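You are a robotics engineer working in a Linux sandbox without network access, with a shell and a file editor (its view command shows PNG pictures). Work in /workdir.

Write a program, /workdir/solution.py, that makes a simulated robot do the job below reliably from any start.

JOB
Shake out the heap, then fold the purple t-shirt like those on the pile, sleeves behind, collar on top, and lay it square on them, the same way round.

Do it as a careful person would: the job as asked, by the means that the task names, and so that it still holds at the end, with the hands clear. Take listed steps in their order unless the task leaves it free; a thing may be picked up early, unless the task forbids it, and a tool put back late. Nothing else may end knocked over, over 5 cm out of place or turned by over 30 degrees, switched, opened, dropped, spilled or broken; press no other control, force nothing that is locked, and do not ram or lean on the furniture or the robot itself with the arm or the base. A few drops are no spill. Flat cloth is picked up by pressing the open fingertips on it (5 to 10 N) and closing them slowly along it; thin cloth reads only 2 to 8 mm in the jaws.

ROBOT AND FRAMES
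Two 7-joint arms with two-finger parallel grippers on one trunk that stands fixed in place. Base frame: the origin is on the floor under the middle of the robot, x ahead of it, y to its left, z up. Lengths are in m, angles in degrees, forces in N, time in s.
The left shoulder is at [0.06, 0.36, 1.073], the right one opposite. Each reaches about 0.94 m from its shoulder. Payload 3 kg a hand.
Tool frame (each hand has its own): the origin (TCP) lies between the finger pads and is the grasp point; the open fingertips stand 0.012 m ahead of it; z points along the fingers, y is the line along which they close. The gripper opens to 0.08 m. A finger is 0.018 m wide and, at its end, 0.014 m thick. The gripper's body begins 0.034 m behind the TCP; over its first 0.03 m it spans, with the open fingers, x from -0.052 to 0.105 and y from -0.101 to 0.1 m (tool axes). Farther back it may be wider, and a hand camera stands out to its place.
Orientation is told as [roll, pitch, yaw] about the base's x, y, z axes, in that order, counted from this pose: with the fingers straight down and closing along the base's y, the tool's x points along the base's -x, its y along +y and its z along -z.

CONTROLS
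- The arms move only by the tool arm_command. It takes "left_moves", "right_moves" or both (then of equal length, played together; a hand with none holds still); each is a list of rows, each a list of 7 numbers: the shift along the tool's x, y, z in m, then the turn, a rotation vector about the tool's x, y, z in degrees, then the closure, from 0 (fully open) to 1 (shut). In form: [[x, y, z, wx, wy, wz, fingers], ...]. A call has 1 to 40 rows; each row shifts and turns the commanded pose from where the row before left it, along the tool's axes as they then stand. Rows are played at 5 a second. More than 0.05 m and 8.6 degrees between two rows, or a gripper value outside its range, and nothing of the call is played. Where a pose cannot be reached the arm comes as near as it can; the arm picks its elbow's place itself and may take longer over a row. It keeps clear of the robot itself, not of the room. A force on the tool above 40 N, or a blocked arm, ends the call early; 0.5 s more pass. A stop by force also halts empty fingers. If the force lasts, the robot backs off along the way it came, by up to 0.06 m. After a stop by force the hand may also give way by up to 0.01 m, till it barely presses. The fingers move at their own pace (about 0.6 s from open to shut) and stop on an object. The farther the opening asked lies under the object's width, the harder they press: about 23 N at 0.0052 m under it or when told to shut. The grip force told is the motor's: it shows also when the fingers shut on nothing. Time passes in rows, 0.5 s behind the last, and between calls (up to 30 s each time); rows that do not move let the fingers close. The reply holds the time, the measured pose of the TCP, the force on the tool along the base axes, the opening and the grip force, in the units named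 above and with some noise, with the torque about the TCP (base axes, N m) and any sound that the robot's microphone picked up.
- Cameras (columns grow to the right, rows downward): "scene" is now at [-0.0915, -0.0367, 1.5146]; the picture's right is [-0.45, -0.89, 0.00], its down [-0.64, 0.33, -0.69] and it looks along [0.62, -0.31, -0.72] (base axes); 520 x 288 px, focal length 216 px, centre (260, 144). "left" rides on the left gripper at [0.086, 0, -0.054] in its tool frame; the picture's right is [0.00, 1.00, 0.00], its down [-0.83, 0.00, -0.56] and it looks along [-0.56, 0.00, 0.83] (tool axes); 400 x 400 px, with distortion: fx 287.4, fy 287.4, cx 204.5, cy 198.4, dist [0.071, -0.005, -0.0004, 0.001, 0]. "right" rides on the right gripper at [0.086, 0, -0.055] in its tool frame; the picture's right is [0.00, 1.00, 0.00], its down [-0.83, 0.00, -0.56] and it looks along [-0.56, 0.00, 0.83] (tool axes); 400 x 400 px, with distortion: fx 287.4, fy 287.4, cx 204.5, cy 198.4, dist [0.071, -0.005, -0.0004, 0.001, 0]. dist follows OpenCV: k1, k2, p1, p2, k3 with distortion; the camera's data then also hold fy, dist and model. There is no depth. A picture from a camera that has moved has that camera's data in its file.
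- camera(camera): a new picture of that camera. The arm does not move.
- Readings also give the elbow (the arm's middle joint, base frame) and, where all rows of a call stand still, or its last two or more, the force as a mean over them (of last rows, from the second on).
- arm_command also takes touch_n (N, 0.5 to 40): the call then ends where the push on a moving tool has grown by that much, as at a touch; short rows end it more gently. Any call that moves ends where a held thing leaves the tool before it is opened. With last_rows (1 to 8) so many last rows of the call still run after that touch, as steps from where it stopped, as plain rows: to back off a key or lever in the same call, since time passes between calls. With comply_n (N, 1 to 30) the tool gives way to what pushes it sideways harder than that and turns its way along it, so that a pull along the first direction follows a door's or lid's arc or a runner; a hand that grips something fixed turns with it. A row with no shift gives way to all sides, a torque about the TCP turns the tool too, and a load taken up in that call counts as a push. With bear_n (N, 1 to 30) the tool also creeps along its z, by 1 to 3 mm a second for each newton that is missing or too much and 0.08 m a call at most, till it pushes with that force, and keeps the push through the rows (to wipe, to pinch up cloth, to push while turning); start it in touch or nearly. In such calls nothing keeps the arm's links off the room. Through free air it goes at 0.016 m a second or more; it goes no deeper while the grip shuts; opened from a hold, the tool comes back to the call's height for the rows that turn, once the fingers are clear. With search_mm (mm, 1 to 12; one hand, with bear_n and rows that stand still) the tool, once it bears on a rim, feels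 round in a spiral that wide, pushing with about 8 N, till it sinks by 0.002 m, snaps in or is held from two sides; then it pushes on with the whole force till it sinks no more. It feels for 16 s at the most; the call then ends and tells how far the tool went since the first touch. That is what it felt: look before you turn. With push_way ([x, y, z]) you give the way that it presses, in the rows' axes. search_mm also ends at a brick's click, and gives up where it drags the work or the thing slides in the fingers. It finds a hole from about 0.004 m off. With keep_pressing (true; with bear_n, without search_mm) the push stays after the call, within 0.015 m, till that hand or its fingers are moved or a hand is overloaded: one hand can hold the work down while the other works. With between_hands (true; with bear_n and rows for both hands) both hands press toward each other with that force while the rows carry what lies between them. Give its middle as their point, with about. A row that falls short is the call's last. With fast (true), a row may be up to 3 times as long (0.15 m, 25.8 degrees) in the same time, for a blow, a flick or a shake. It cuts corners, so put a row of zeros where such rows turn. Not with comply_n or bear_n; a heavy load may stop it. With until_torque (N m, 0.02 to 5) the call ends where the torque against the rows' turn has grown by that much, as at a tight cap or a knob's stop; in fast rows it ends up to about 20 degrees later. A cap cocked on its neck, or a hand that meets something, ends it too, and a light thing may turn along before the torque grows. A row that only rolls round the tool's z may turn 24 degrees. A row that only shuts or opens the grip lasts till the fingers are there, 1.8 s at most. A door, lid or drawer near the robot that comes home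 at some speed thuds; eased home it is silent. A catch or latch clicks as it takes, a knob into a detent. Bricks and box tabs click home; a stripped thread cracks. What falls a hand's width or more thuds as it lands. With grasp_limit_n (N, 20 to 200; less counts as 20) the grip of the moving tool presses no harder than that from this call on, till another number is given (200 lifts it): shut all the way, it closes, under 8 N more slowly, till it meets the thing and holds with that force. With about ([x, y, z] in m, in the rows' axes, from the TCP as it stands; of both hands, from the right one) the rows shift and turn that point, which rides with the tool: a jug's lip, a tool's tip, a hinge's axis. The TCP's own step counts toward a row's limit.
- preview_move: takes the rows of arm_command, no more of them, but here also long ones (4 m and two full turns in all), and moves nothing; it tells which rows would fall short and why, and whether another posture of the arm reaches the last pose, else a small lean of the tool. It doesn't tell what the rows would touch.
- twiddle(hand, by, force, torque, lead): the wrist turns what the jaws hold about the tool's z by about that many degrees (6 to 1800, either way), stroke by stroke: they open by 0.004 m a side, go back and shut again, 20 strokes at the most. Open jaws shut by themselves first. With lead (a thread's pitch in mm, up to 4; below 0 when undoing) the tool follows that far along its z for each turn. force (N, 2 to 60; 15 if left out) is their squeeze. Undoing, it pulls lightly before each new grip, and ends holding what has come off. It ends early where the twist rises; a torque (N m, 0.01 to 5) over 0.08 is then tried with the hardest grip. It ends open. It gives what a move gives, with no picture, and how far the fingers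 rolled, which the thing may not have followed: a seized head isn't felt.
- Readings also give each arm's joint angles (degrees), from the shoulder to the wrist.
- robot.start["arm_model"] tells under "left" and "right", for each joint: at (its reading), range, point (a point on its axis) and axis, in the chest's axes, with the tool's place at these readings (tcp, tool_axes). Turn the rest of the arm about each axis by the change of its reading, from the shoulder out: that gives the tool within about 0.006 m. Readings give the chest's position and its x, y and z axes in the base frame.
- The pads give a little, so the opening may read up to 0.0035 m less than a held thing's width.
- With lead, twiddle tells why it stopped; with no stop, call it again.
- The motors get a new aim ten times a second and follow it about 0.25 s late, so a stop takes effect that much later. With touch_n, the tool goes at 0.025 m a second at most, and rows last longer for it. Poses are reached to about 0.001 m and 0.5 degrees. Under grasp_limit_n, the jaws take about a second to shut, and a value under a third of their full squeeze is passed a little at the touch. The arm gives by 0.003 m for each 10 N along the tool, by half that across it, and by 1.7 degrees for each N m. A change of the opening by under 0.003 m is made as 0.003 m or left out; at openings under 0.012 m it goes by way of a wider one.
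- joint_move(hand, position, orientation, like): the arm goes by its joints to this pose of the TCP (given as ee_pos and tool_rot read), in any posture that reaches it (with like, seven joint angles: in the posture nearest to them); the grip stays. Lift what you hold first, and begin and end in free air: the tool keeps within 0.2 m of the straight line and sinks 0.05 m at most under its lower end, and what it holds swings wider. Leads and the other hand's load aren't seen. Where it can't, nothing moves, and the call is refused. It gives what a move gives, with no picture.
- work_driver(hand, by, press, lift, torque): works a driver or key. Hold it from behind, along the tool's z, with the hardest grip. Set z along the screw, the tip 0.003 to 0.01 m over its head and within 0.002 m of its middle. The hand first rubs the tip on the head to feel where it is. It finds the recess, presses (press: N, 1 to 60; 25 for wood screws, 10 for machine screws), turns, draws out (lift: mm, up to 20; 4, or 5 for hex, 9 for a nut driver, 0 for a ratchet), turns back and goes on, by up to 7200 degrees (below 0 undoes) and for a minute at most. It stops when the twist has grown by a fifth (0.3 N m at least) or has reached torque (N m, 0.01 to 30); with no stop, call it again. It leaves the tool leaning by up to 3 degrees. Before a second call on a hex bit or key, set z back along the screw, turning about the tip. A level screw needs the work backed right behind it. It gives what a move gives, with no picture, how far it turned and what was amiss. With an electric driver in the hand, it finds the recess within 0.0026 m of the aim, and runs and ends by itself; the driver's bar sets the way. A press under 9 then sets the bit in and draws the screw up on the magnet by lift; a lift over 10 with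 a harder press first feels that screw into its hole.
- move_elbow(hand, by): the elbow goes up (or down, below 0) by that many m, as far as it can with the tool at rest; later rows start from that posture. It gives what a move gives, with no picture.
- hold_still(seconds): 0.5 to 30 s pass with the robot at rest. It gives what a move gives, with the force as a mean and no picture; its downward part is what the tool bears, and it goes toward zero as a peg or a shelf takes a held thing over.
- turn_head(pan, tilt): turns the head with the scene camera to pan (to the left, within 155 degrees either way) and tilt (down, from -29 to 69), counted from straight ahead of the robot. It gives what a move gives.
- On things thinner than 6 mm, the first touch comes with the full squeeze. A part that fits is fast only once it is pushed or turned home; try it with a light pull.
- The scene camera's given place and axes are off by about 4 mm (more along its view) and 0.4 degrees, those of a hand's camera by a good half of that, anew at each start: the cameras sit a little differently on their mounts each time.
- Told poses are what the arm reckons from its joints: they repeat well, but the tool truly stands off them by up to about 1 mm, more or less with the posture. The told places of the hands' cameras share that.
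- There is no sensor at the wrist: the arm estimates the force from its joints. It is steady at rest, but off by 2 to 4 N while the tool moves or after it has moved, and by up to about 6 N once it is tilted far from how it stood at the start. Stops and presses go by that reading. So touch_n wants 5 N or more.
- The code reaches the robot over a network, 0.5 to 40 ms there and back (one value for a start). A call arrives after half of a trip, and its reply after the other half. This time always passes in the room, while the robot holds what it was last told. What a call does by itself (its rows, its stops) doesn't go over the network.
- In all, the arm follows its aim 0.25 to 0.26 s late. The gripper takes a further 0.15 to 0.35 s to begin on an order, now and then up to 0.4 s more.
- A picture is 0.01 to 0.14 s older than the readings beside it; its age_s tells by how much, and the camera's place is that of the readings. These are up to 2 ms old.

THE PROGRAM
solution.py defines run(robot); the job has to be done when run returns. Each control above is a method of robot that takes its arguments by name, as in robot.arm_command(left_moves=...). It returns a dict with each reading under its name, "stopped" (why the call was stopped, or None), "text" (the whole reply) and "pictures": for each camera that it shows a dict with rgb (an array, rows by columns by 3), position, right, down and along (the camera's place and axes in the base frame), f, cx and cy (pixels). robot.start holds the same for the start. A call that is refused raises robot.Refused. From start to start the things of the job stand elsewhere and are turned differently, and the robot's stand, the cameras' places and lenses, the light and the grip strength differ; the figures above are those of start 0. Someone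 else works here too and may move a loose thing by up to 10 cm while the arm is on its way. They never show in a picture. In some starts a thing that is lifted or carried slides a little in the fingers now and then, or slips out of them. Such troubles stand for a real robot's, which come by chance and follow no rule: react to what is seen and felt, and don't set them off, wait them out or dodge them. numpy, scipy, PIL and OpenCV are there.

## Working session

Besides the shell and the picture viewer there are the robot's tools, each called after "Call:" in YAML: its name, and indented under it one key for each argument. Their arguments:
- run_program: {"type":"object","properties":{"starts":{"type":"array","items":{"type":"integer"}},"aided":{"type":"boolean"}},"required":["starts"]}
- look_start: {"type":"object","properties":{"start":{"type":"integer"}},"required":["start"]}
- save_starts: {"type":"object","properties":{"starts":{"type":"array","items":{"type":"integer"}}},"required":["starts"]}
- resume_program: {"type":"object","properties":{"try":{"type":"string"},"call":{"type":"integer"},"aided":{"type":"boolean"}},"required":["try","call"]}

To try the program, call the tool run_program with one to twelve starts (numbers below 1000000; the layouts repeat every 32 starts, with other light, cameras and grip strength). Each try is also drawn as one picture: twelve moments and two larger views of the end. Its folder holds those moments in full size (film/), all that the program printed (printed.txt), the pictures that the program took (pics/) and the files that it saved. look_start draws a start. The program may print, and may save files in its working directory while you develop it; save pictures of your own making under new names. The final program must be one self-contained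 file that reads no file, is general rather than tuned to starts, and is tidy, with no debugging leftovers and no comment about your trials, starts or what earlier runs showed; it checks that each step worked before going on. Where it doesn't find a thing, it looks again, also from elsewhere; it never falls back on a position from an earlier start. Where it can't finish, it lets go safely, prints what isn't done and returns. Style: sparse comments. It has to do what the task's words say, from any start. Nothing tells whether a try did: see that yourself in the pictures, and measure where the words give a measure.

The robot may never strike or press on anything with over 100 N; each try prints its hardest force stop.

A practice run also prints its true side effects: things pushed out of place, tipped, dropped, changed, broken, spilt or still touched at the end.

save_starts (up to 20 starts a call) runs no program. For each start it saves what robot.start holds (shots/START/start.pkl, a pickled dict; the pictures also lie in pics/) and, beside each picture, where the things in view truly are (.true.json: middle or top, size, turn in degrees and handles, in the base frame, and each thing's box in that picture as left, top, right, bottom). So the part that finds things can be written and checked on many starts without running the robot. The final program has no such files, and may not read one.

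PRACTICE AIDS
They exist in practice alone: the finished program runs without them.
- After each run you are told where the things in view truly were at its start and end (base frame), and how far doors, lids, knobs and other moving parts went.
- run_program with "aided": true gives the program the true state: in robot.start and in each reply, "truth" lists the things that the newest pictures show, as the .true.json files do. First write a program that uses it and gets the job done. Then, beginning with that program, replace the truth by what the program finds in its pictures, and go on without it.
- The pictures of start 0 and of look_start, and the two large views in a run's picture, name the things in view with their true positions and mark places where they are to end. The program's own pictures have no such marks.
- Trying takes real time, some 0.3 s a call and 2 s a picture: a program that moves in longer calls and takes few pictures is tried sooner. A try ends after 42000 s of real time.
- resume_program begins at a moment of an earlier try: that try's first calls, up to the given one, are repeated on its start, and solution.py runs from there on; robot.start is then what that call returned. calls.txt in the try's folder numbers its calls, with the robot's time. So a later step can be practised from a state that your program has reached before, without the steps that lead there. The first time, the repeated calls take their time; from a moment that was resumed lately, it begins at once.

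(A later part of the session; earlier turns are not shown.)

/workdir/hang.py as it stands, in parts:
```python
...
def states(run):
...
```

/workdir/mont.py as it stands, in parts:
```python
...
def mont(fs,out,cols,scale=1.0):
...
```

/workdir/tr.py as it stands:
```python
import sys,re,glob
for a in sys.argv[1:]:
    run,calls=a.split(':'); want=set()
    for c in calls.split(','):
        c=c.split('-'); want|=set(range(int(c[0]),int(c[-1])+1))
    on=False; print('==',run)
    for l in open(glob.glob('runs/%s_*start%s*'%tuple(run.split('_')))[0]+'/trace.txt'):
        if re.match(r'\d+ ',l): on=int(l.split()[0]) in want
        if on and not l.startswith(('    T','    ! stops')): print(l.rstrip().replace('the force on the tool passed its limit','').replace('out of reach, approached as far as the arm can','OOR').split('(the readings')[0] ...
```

View /workdir/pics/m1.png

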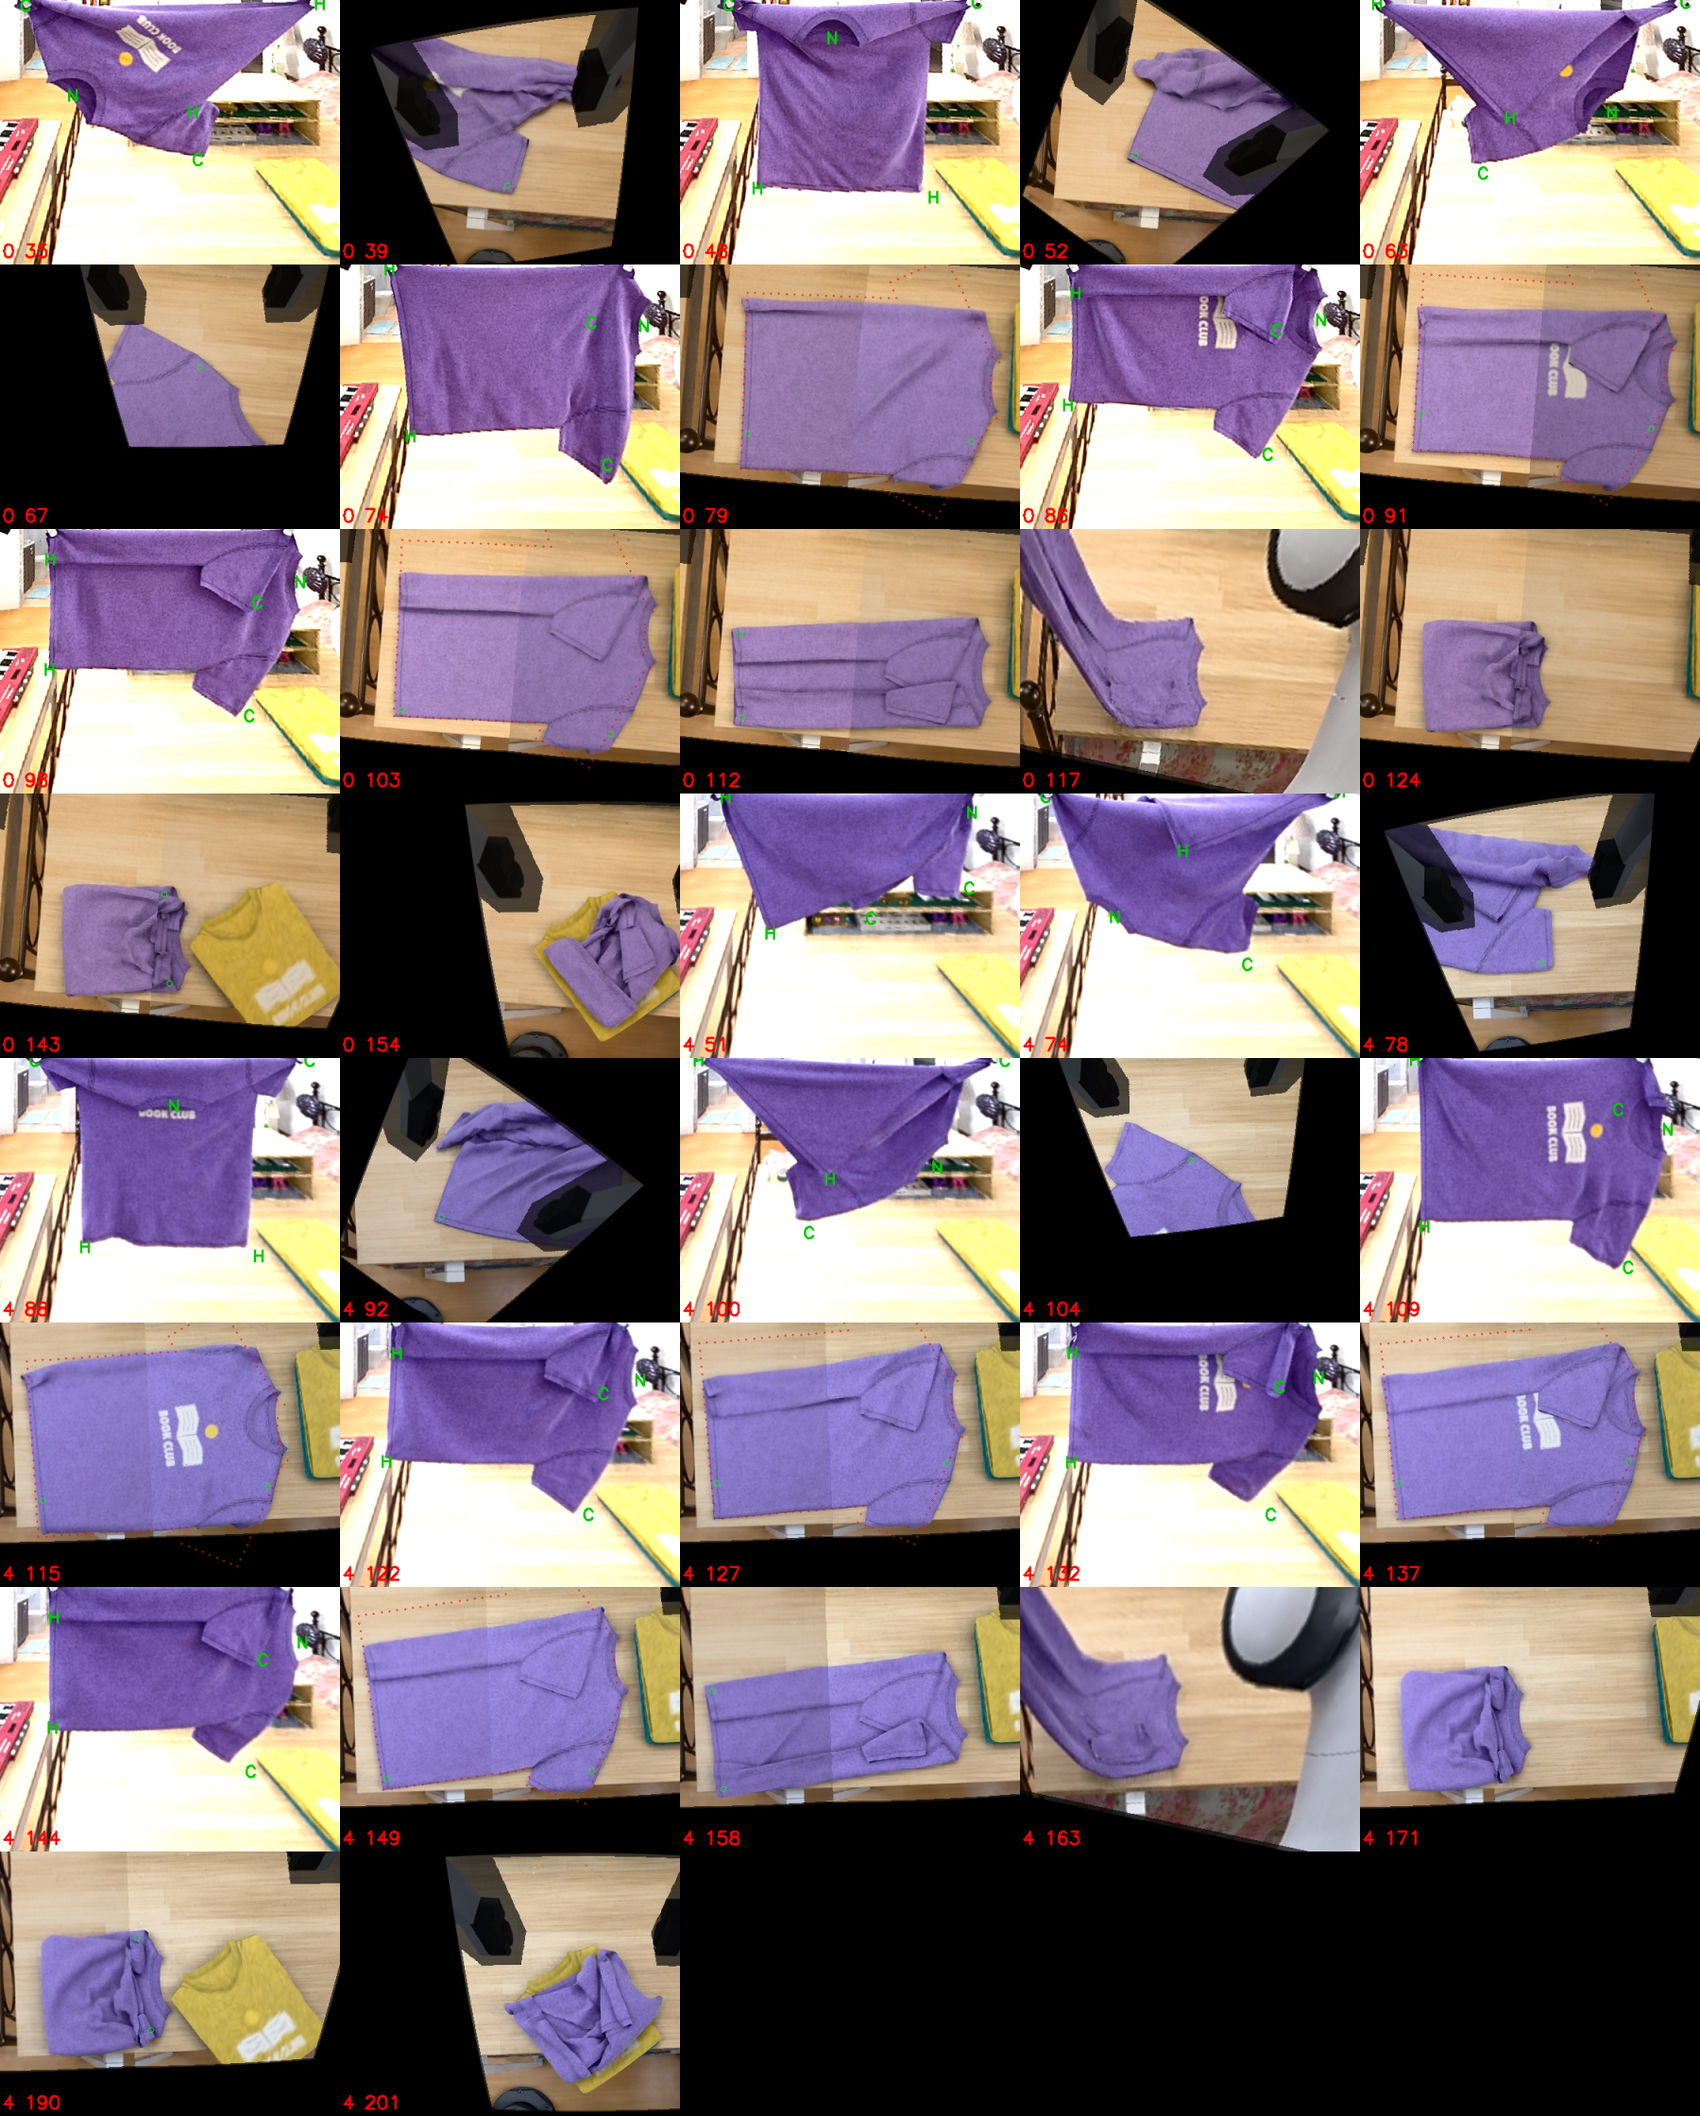

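```bash
cd /workdir && python3 tr.py 018_0:112-124,143-154 018_4:158-171,190-201 | sed 's/ e \[.*//' | cut -c1-170; ls runs/018_start0/pics | tail -25 | grep png | tr '\n' ' '; ls runs/018_start0/film
```

```text
== 018_0
112 207.0 look<view<overview ['right']
# strip {left:[-0.1171,0.0211],right:[0.101,0.0161]} {left:[-0.1217,0.6351],right:[0.1223,0.6282]} 0.613
113 210.6 pinch<fold_across
    l [0.49,0.0285,0.7677] [0,-12,-60] F [1.3,0,0.7] w 0.0445 0.1
    r [0.7122,0.0272,0.7678] [-0,-18,70] F [0.2,-0.3,0.3] w 0.0441 0.0
114 213.3 grip<pinch<fold_across
    l [0.4912,0.0275,0.7617] [0,-12,-60] F [0,0.1,5.8] w 0.0049 22.7
    r [0.7124,0.0293,0.7631] [-0,-18,70] F [-1.7,-1,5.6] w 0.008 4.2
115 215.1 grip<squeeze<pinch
    l [0.4911,0.0276,0.7617] [0,-12,-60] F [0.5,-0.1,5.8] w 0.0049 22.8
    r [0.7121,0.0288,0.7631] [-0,-18,70] F [-0.7,0.2,5.7] w 0.008 4.0
116 218.2 fold_across
    l [0.4925,0.1343,1.132] [-0,-32,-56] F [1.6,-1.6,-0.5] w 0.0049 23.2
    r [0.7095,0.1344,1.131] [-0,-32,67] F [-0.7,-0.4,-0.6] w 0.0072 2.4
117 218.2 look<fold_across ['scene']
# drawn 0.2584 {left:[-0.1203,0.3071],right:[0.1217,0.2962]}
118 222.0 fold_across
    l [0.4935,-0.2418,0.7812] [-0,-12,-46] F [1.7,0.3,1.5] w 0.0049 23.2
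    r [0.7104,-0.2369,0.7787] [-0,-12,56] F [-0.8,1.2,2.4] w 0.0072 3.1
119 222.0 look<fold_across ['scene']
120 223.8 release<fold_across
    l [0.4935,-0.2413,0.8605] [-0,-12,-46] F [2.1,-1.2,-0.3] w 0.0399 0.1
    r [0.711,-0.2375,0.8572] [0,-12,56] F [-1,0.1,-0.3] w 0.0403 0.0
121 225.8 overview<stack
    l [0.5594,-0.0265,1.194] [-0,8,-4] F [1.7,-0.9,-0.2] w 0.0802 0.1
    r [0.5286,-0.4066,1.195] [-0,8,-4] F [-0.3,0.3,0.4] w 0.0802 0.0
122 227.4 unwind<overview<stack
    l [0.5595,-0.0266,1.194] [0,8,-4] F [1,-1.4,-0.6] w 0.0802 0.0
    r [0.5286,-0.4072,1.196] [-0,7,-5] F [-0.2,0.7,0.2] w 0.0802 0.0
123 227.4 look<view<overview ['left']
124 227.4 look<view<overview ['right']
# packet {left:[-0.1224,0.3171],right:[0.1157,0.3042]} {left:[-0.1332,0.0511],right:[0.1148,0.0462]} 0.2868
143 265.2 look<view<overview ['right']
    P y [0.548, -0.509, 0.773] 36.0
144 268.4 pinch<take_packet<stack
    l [0.4851,-0.2565,0.7762] [0,-18,-20] F [-0.1,-0.1,0.9] w 0.0551 0.0
    r [0.7253,-0.2438,0.7754] [-0,6,20] F [-0.8,0.2,0.1] w 0.0551 0.0
145 271.8 grip<pinch<take_packet
    l [0.4877,-0.2582,0.7688] [0,-18,-20] F [-1.6,1.4,5.2] w 0.003 8.0
    r [0.7248,-0.2436,0.7649] [0,6,20] F [-1,1.4,6.6] w 0.008 3.3
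146 273.5 grip<squeeze<pinch
    l [0.4872,-0.2581,0.7689] [0,-18,-20] F [-0.9,1.6,5.4] w 0.003 7.7
    r [0.7246,-0.2437,0.765] [0,6,20] F [-0.9,-0.1,6.4] w 0.008 2.9
147 276.0 take_packet<stack
    l [0.489,-0.1498,0.961] [-0,-30,-30] F [0,-0.7,-1.5] w 0.0027 7.4
    r [0.7227,-0.135,0.9605] [-0,6,30] F [-0.3,0.1,-1.1] w 0.003 20.8
148 283.3 lay_packet<stack
    l [0.3451,-0.5094,1.095] [2,-59,-75] F [0.5,-0.6,0.7] w 0.0027 7.3
    r [0.4878,-0.7031,1.093] [0,6,-34] F [-1,0.9,-1.1] w 0.003 20.2
149 283.3 look<lay_packet<stack ['scene']
    P y [0.548, -0.509, 0.773] 36.0
    P t [0.548, -0.516, 0.753] 34.0
150 287.5 lay_packet<stack
    l [0.569,-0.3463,0.8093] [6,-36,-77] F [-0.1,-1.5,0.8] w 0.0027 7.7
    r [0.7103,-0.5392,0.8106] [-0,6,-34] F [-2,-1.4,2.8] w 0.0034 22.1
151 287.5 look<lay_packet<stack ['scene']
    P y [0.548, -0.509, 0.773] 36.0
    P t [0.548, -0.516, 0.753] 34.0
152 289.3 release<lay_packet<stack
    l [0.5699,-0.3462,0.8881] [6,-36,-77] F [0.8,-0.2,-0.4] w 0.0395 0.0
    r [0.7101,-0.5389,0.8889] [-0,6,-34] F [0.6,-0.4,-0.4] w 0.0395 0.0
153 292.4 stack
    l [0.4956,0.1797,1.043] [-0,-0,-50] F [1.9,-0.6,-1.7] w 0.0798 0.2
    r [0.4926,-0.513,1.165] [0,18,-0] F [0.4,0.7,-0.1] w 0.0798 0.1
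154 292.4 look<view<stack ['right']
    P y [0.548, -0.509, 0.773] 36.0
    P t [0.548, -0.516, 0.753] 34.0
== 018_4
158 295.3 look<view<overview ['right']
# strip {left:[-0.1399,0.0125],right:[0.1196,0.0173]} {left:[-0.1229,0.6236],right:[0.1274,0.6211]} 0.6074
159 298.8 pinch<fold_across
    l [0.4547,0.0764,0.7655] [-0,-12,-52] F [-0.5,0.5,-0.5] w 0.044 0.1
    r [0.7145,0.1002,0.7657] [-0,-18,77] F [0.4,-0.1,0.9] w 0.0444 0.1
160 302.0 grip<pinch<fold_across
    l [0.457,0.0753,0.76] [0,-12,-52] F [-0.4,0.6,7.1] w 0.0053 5.8
    r [0.7155,0.1019,0.7601] [0,-18,77] F [-0.4,0,5.8] w 0.0041 24.5
161 303.7 grip<squeeze<pinch
    l [0.457,0.0753,0.76] [0,-12,-53] F [0.2,0.3,6.8] w 0.0053 5.8
    r [0.7155,0.1016,0.7601] [0,-18,77] F [-0.5,0.9,5.9] w 0.0041 24.8
162 306.8 fold_across
    l [0.4452,0.1739,1.125] [-0,-32,-49] F [-1.6,1.6,-1.9] w 0.0041 2.4
    r [0.7,0.2067,1.125] [-4,-37,76] F [-0.5,0.4,-0.7] w 0.0041 24.3
163 306.8 look<fold_across ['scene']
# drawn 0.2552 {left:[-0.1009,0.3078],right:[0.1554,0.3061]}
164 310.6 fold_across
    l [0.4919,-0.2018,0.7784] [0,-12,-39] F [-1.6,-0.2,-0.5] w 0.0043 2.6
    r [0.7462,-0.1678,0.7769] [0,-12,63] F [-0.3,0.1,1] w 0.0041 24.2
165 310.6 look<fold_across ['scene']
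166 312.5 release<fold_across
    l [0.4925,-0.2024,0.8579] [0,-12,-39] F [-0.8,0.9,-0.2] w 0.0403 0.0
    r [0.7462,-0.1683,0.8565] [0,-12,63] F [0.4,0.6,0.2] w 0.0399 0.0
167 314.6 overview<stack
    l [0.5534,0.0295,1.192] [-0,8,2] F [-0.3,-0.1,-1.6] w 0.0801 0.2
    r [0.5697,-0.3501,1.192] [0,8,2] F [1,-0.4,0.3] w 0.0799 0.1
168 315.9 unwind<overview<stack
    l [0.5531,0.0293,1.192] [-0,8,2] F [0.4,-1,-0.9] w 0.0801 0.0
    r [0.5698,-0.3504,1.192] [0,8,2] F [1.1,-0.7,0.1] w 0.0799 0.0
169 317.6 unwind<overview<stack
    l [0.5533,0.0294,1.192] [-0,8,2] F [-0.6,-0.6,-1.2] w 0.0801 0.0
    r [0.5699,-0.3506,1.192] [-0,8,2] F [-0.2,0.6,0.8] w 0.0799 0.0
170 317.6 look<view<overview ['left']
171 317.6 look<view<overview ['right']
# packet {left:[-0.1158,0.314],right:[0.1311,0.3071]} {left:[-0.1261,0.0465],right:[0.14,0.0623]} 0.2845
190 353.4 look<view<overview ['right']
    P y [0.564, -0.464, 0.771] 36.0
191 356.4 pinch<take_packet<stack
    l [0.5126,-0.2064,0.7736] [0,-18,-13] F [-2.1,1,-0.9] w 0.0551 0.0
    r [0.762,-0.1718,0.7733] [0,6,27] F [-0.2,0.6,1.2] w 0.0551 0.0
192 360.5 grip<pinch<take_packet
    l [0.5163,-0.2071,0.7677] [0,-18,-13] F [0.1,1,4.6] w 0.0071 16.7
    r [0.7607,-0.1716,0.7623] [0,6,27] F [-0.7,1.1,5.3] w 0.0077 3.4
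193 362.2 grip<squeeze<pinch
    l [0.5163,-0.2071,0.7675] [0,-18,-13] F [0.2,1.7,5.4] w 0.0071 16.0
    r [0.7606,-0.172,0.7623] [0,6,27] F [-0.4,1.4,4] w 0.0027 20.2
194 364.7 take_packet<stack
    l [0.5022,-0.1004,0.9578] [0,-30,-23] F [-1.1,0.7,-1] w 0.0066 14.8
    r [0.7472,-0.0648,0.9594] [0,6,37] F [-0.2,-0.6,-0.9] w 0.0027 19.4
195 370.8 lay_packet<stack
    l [0.3601,-0.4574,1.092] [1,-36,-74] F [-1,0.7,-1.7] w 0.0066 15.0
    r [0.512,-0.656,1.091] [-0,6,-32] F [0.2,0.9,-0.7] w 0.0026 19.6
196 370.8 look<lay_packet<stack ['scene']
    P y [0.564, -0.464, 0.771] 36.0
    P t [0.566, -0.471, 0.751] 35.0
197 375.0 lay_packet<stack
    l [0.5774,-0.2944,0.8072] [-0,-22,-73] F [-1.4,0.1,-0.5] w 0.0066 15.1
    r [0.7289,-0.4903,0.8076] [-0,6,-33] F [-1.4,0.9,0.9] w 0.0026 18.9
198 375.0 look<lay_packet<stack ['scene']
    P y [0.564, -0.464, 0.771] 36.0
    P t [0.566, -0.471, 0.751] 35.0
199 376.7 release<lay_packet<stack
    l [0.5777,-0.2944,0.8848] [-0,-22,-73] F [-2,-0.1,-2.3] w 0.0398 0.0
    r [0.7283,-0.4909,0.8868] [-0,6,-33] F [0.5,-0.2,0] w 0.0396 0.2
200 378.6 stack
    l [0.4647,0.227,1.043] [0,-1,-50] F [0.2,-0.3,-0.9] w 0.0801 0.1
    r [0.5091,-0.4651,1.163] [0,18,0] F [1,0.5,-0.3] w 0.0775 0.1
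201 378.6 look<view<stack ['right']
    P y [0.564, -0.464, 0.771] 36.0
    P t [0.566, -0.471, 0.751] 35.0
151_right.png 158_right.png 162_right.png 165_right.png 169_left.png 170_right.png 177_scene.png 179_scene.png 182_right.png 184_right.png 189_right.png 192_right.png 196_right.png 00_0s.png
01_37s.png
02_58s.png
03_80s.png
04_99s.png
05_110s.png
06_139s.png
07_166s.png
08_213s.png
09_283s.png
10_288s.png
11_320s.png
```

```bash
cd /workdir && cat hang.py mont.py tools.py | head -80
```

```text
from tools import *
import re,os
def states(run):
    L=open(run+'/trace.txt').read().split('\n'); out=[]; P={}
    fs=sorted(glob.glob(run+'/pics/*.png'),key=lambda f:int(os.path.basename(f).split('_')[0]))
    fs=[f for f in fs if not os.path.basename(f).startswith('000')]; k=0
    for i,l in enumerate(L):
        if l.startswith('    l ') or l.startswith('    r '): P[l[4]]=np.array(eval(l.split()[1])); P[l[4]+'w']=float(l.split()[6])
        if l.startswith('# survey'): P['top']=float(l.split()[2])
        if re.match(r'\d+ \S+ look',l):
            T=None
            if L[i+1].startswith('    T'): t=L[i+1].split(); T=np.array(eval(t[1])+[eval(t[2])])
            out.append(dict(P,file=fs[k],call=int(l.split()[0]),where=l.split()[2],T=T)); k+=1
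    return out
if __name__=='__main__':
    ims=[]
    for run in sys.argv[1:]:
        S=states(run)
        for s,n in zip(S,S[1:]+[{'where':''}]):
            if 'spread' in s['where'] and 'spread' not in n['where']:
                sh=upright(load(s['file']),s['l'],s['r']); im=sh.rgb[:360,40:510,::-1].copy()
                im=np.clip(im*1.5,0,255).astype(np.uint8)
                if s['T'] is not None:
                    for k,c in enumerate(sh.cell(s['T'])): cv2.putText(im,'HHCCN'[k],(int(c[1])-44,int(c[0])+5),0,0.7,(0,200,0),2)
                cv2.putText(im,s['file'][5:16]+' %d'%s['call'],(3,350),0,0.7,(0,0,255),2); ims.append(im)
        while len(ims)%5 and len(sys.argv)<8: ims.append(ims[0]*0)
    mont(ims,'pics/m.png',5,0.72)
import sys,cv2,numpy as np
def mont(fs,out,cols,scale=1.0):
    ims=[cv2.imread(f) if isinstance(f,str) else f for f in fs]
    ims=[cv2.resize(i,None,fx=scale,fy=scale,interpolation=cv2.INTER_CUBIC if scale>1 else cv2.INTER_AREA) for i in ims]
    h=max(i.shape[0] for i in ims);w=max(i.shape[1] for i in ims)
    rows=(len(ims)+cols-1)//cols
    M=np.zeros((rows*h,cols*w,3),np.uint8)
    for k,i in enumerate(ims):
        M[k//cols*h:k//cols*h+i.shape[0],k%cols*w:k%cols*w+i.shape[1]]=i
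        if isinstance(fs[k],str): cv2.putText(M,fs[k][-24:-4],(k%cols*w+3,k//cols*h+12),0,0.4,(0,0,255),1)
    cv2.imwrite(out,M)
if __name__=='__main__':
    mont(sys.argv[4:],sys.argv[1],int(sys.argv[2]),float(sys.argv[3]))
import json,glob,sys,numpy as np,cv2
from mont import mont
exec(open('/workdir/dev/base.py').read())
exec(open('/workdir/dev/vis.py').read())
def load(f,w=0.08):
    f=f.replace('.png','')
    p=json.load(open(f+'.json'))
    for k in ('position','right','down','along','dist'):
        if k in p: p[k]=np.array(p[k],float)
    p['rgb']=cv2.imread(f+'.png')[...,::-1].copy()
    if 'dist' in p:
        y=p['right'];z=-0.5632*p['down']+0.8264*p['along'];x=np.cross(y,z);R=np.column_stack([x,y,z])
        p['tcp']=p['position']-R@[0.086,0,-0.054]
        p['fingers']=finger_corners(p['tcp'],R,w)
    return p
def wall(p,x,y0=0.45,y1=-0.65,z0=1.6,z1=0.7,res=0.002):
    Z,Y=np.meshgrid(np.arange(z0,z1,-res),np.arange(y0,y1,-res),indexing='ij')
    uv=project(p,np.stack([Z*0+x,Y,Z],-1)).astype(np.float32)
    return cv2.remap(p['rgb'][...,::-1],uv[...,0],uv[...,1],cv2.INTER_CUBIC)
def top(p,z,x0=1.1,x1=0.3,y0=0.3,y1=-0.95,res=0.002,grid=True):
    X,Y=np.meshgrid(np.arange(x0,x1,-res),np.arange(y0,y1,-res),indexing='ij')
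    uv=project(p,np.stack([X,Y,X*0+z],-1)).astype(np.float32)
    im=cv2.remap(p['rgb'][...,::-1],uv[...,0],uv[...,1],cv2.INTER_CUBIC)
    if grid:
        for x in np.arange(0,1.3,0.1):
            for y in np.arange(-1.2,0.5,0.1):
                cv2.circle(im,(int(round((y0-y)/res)),int(round((x0-x)/res))),2 if abs(y)<1e-6 or abs(x-0.5)<1e-6 else 1,(0,0,255),-1)
    return im
exec(open('/workdir/dev/shirt.py').read())
```

```bash
cd /workdir && cat > raw.py <<'EOF'
from hang import *
# raw.py COLS SCALE 018_0:117,119 ... : raw pictures by call number
ims=[]
for a in sys.argv[3:]:
    r,c=a.split(':'); S={s['call']:s for s in states(glob.glob('runs/%s_*start%s'%tuple(r.split('_')))[0])}
    for k in c.split(','):
        im=cv2.imread(S[int(k)]['file'])
        if im.shape[1]==520: im=cv2.resize(im[68:288,150:450],(545,400),interpolation=cv2.INTER_CUBIC)
        cv2.putText(im,r+' '+k,(3,15),0,0.5,(0,0,255),1); ims.append(im)
mont(ims,'pics/m.png',int(sys.argv[1]),float(sys.argv[2]))
EOF
python3 raw.py 4 0.85 018_0:117,119,123,149,151,154 018_4:163,165,170,196,198,201; python3 mont.py pics/m1.png 3 1 runs/018_start0/film/{08,09,10}*.png
```

```text
(no output)
```

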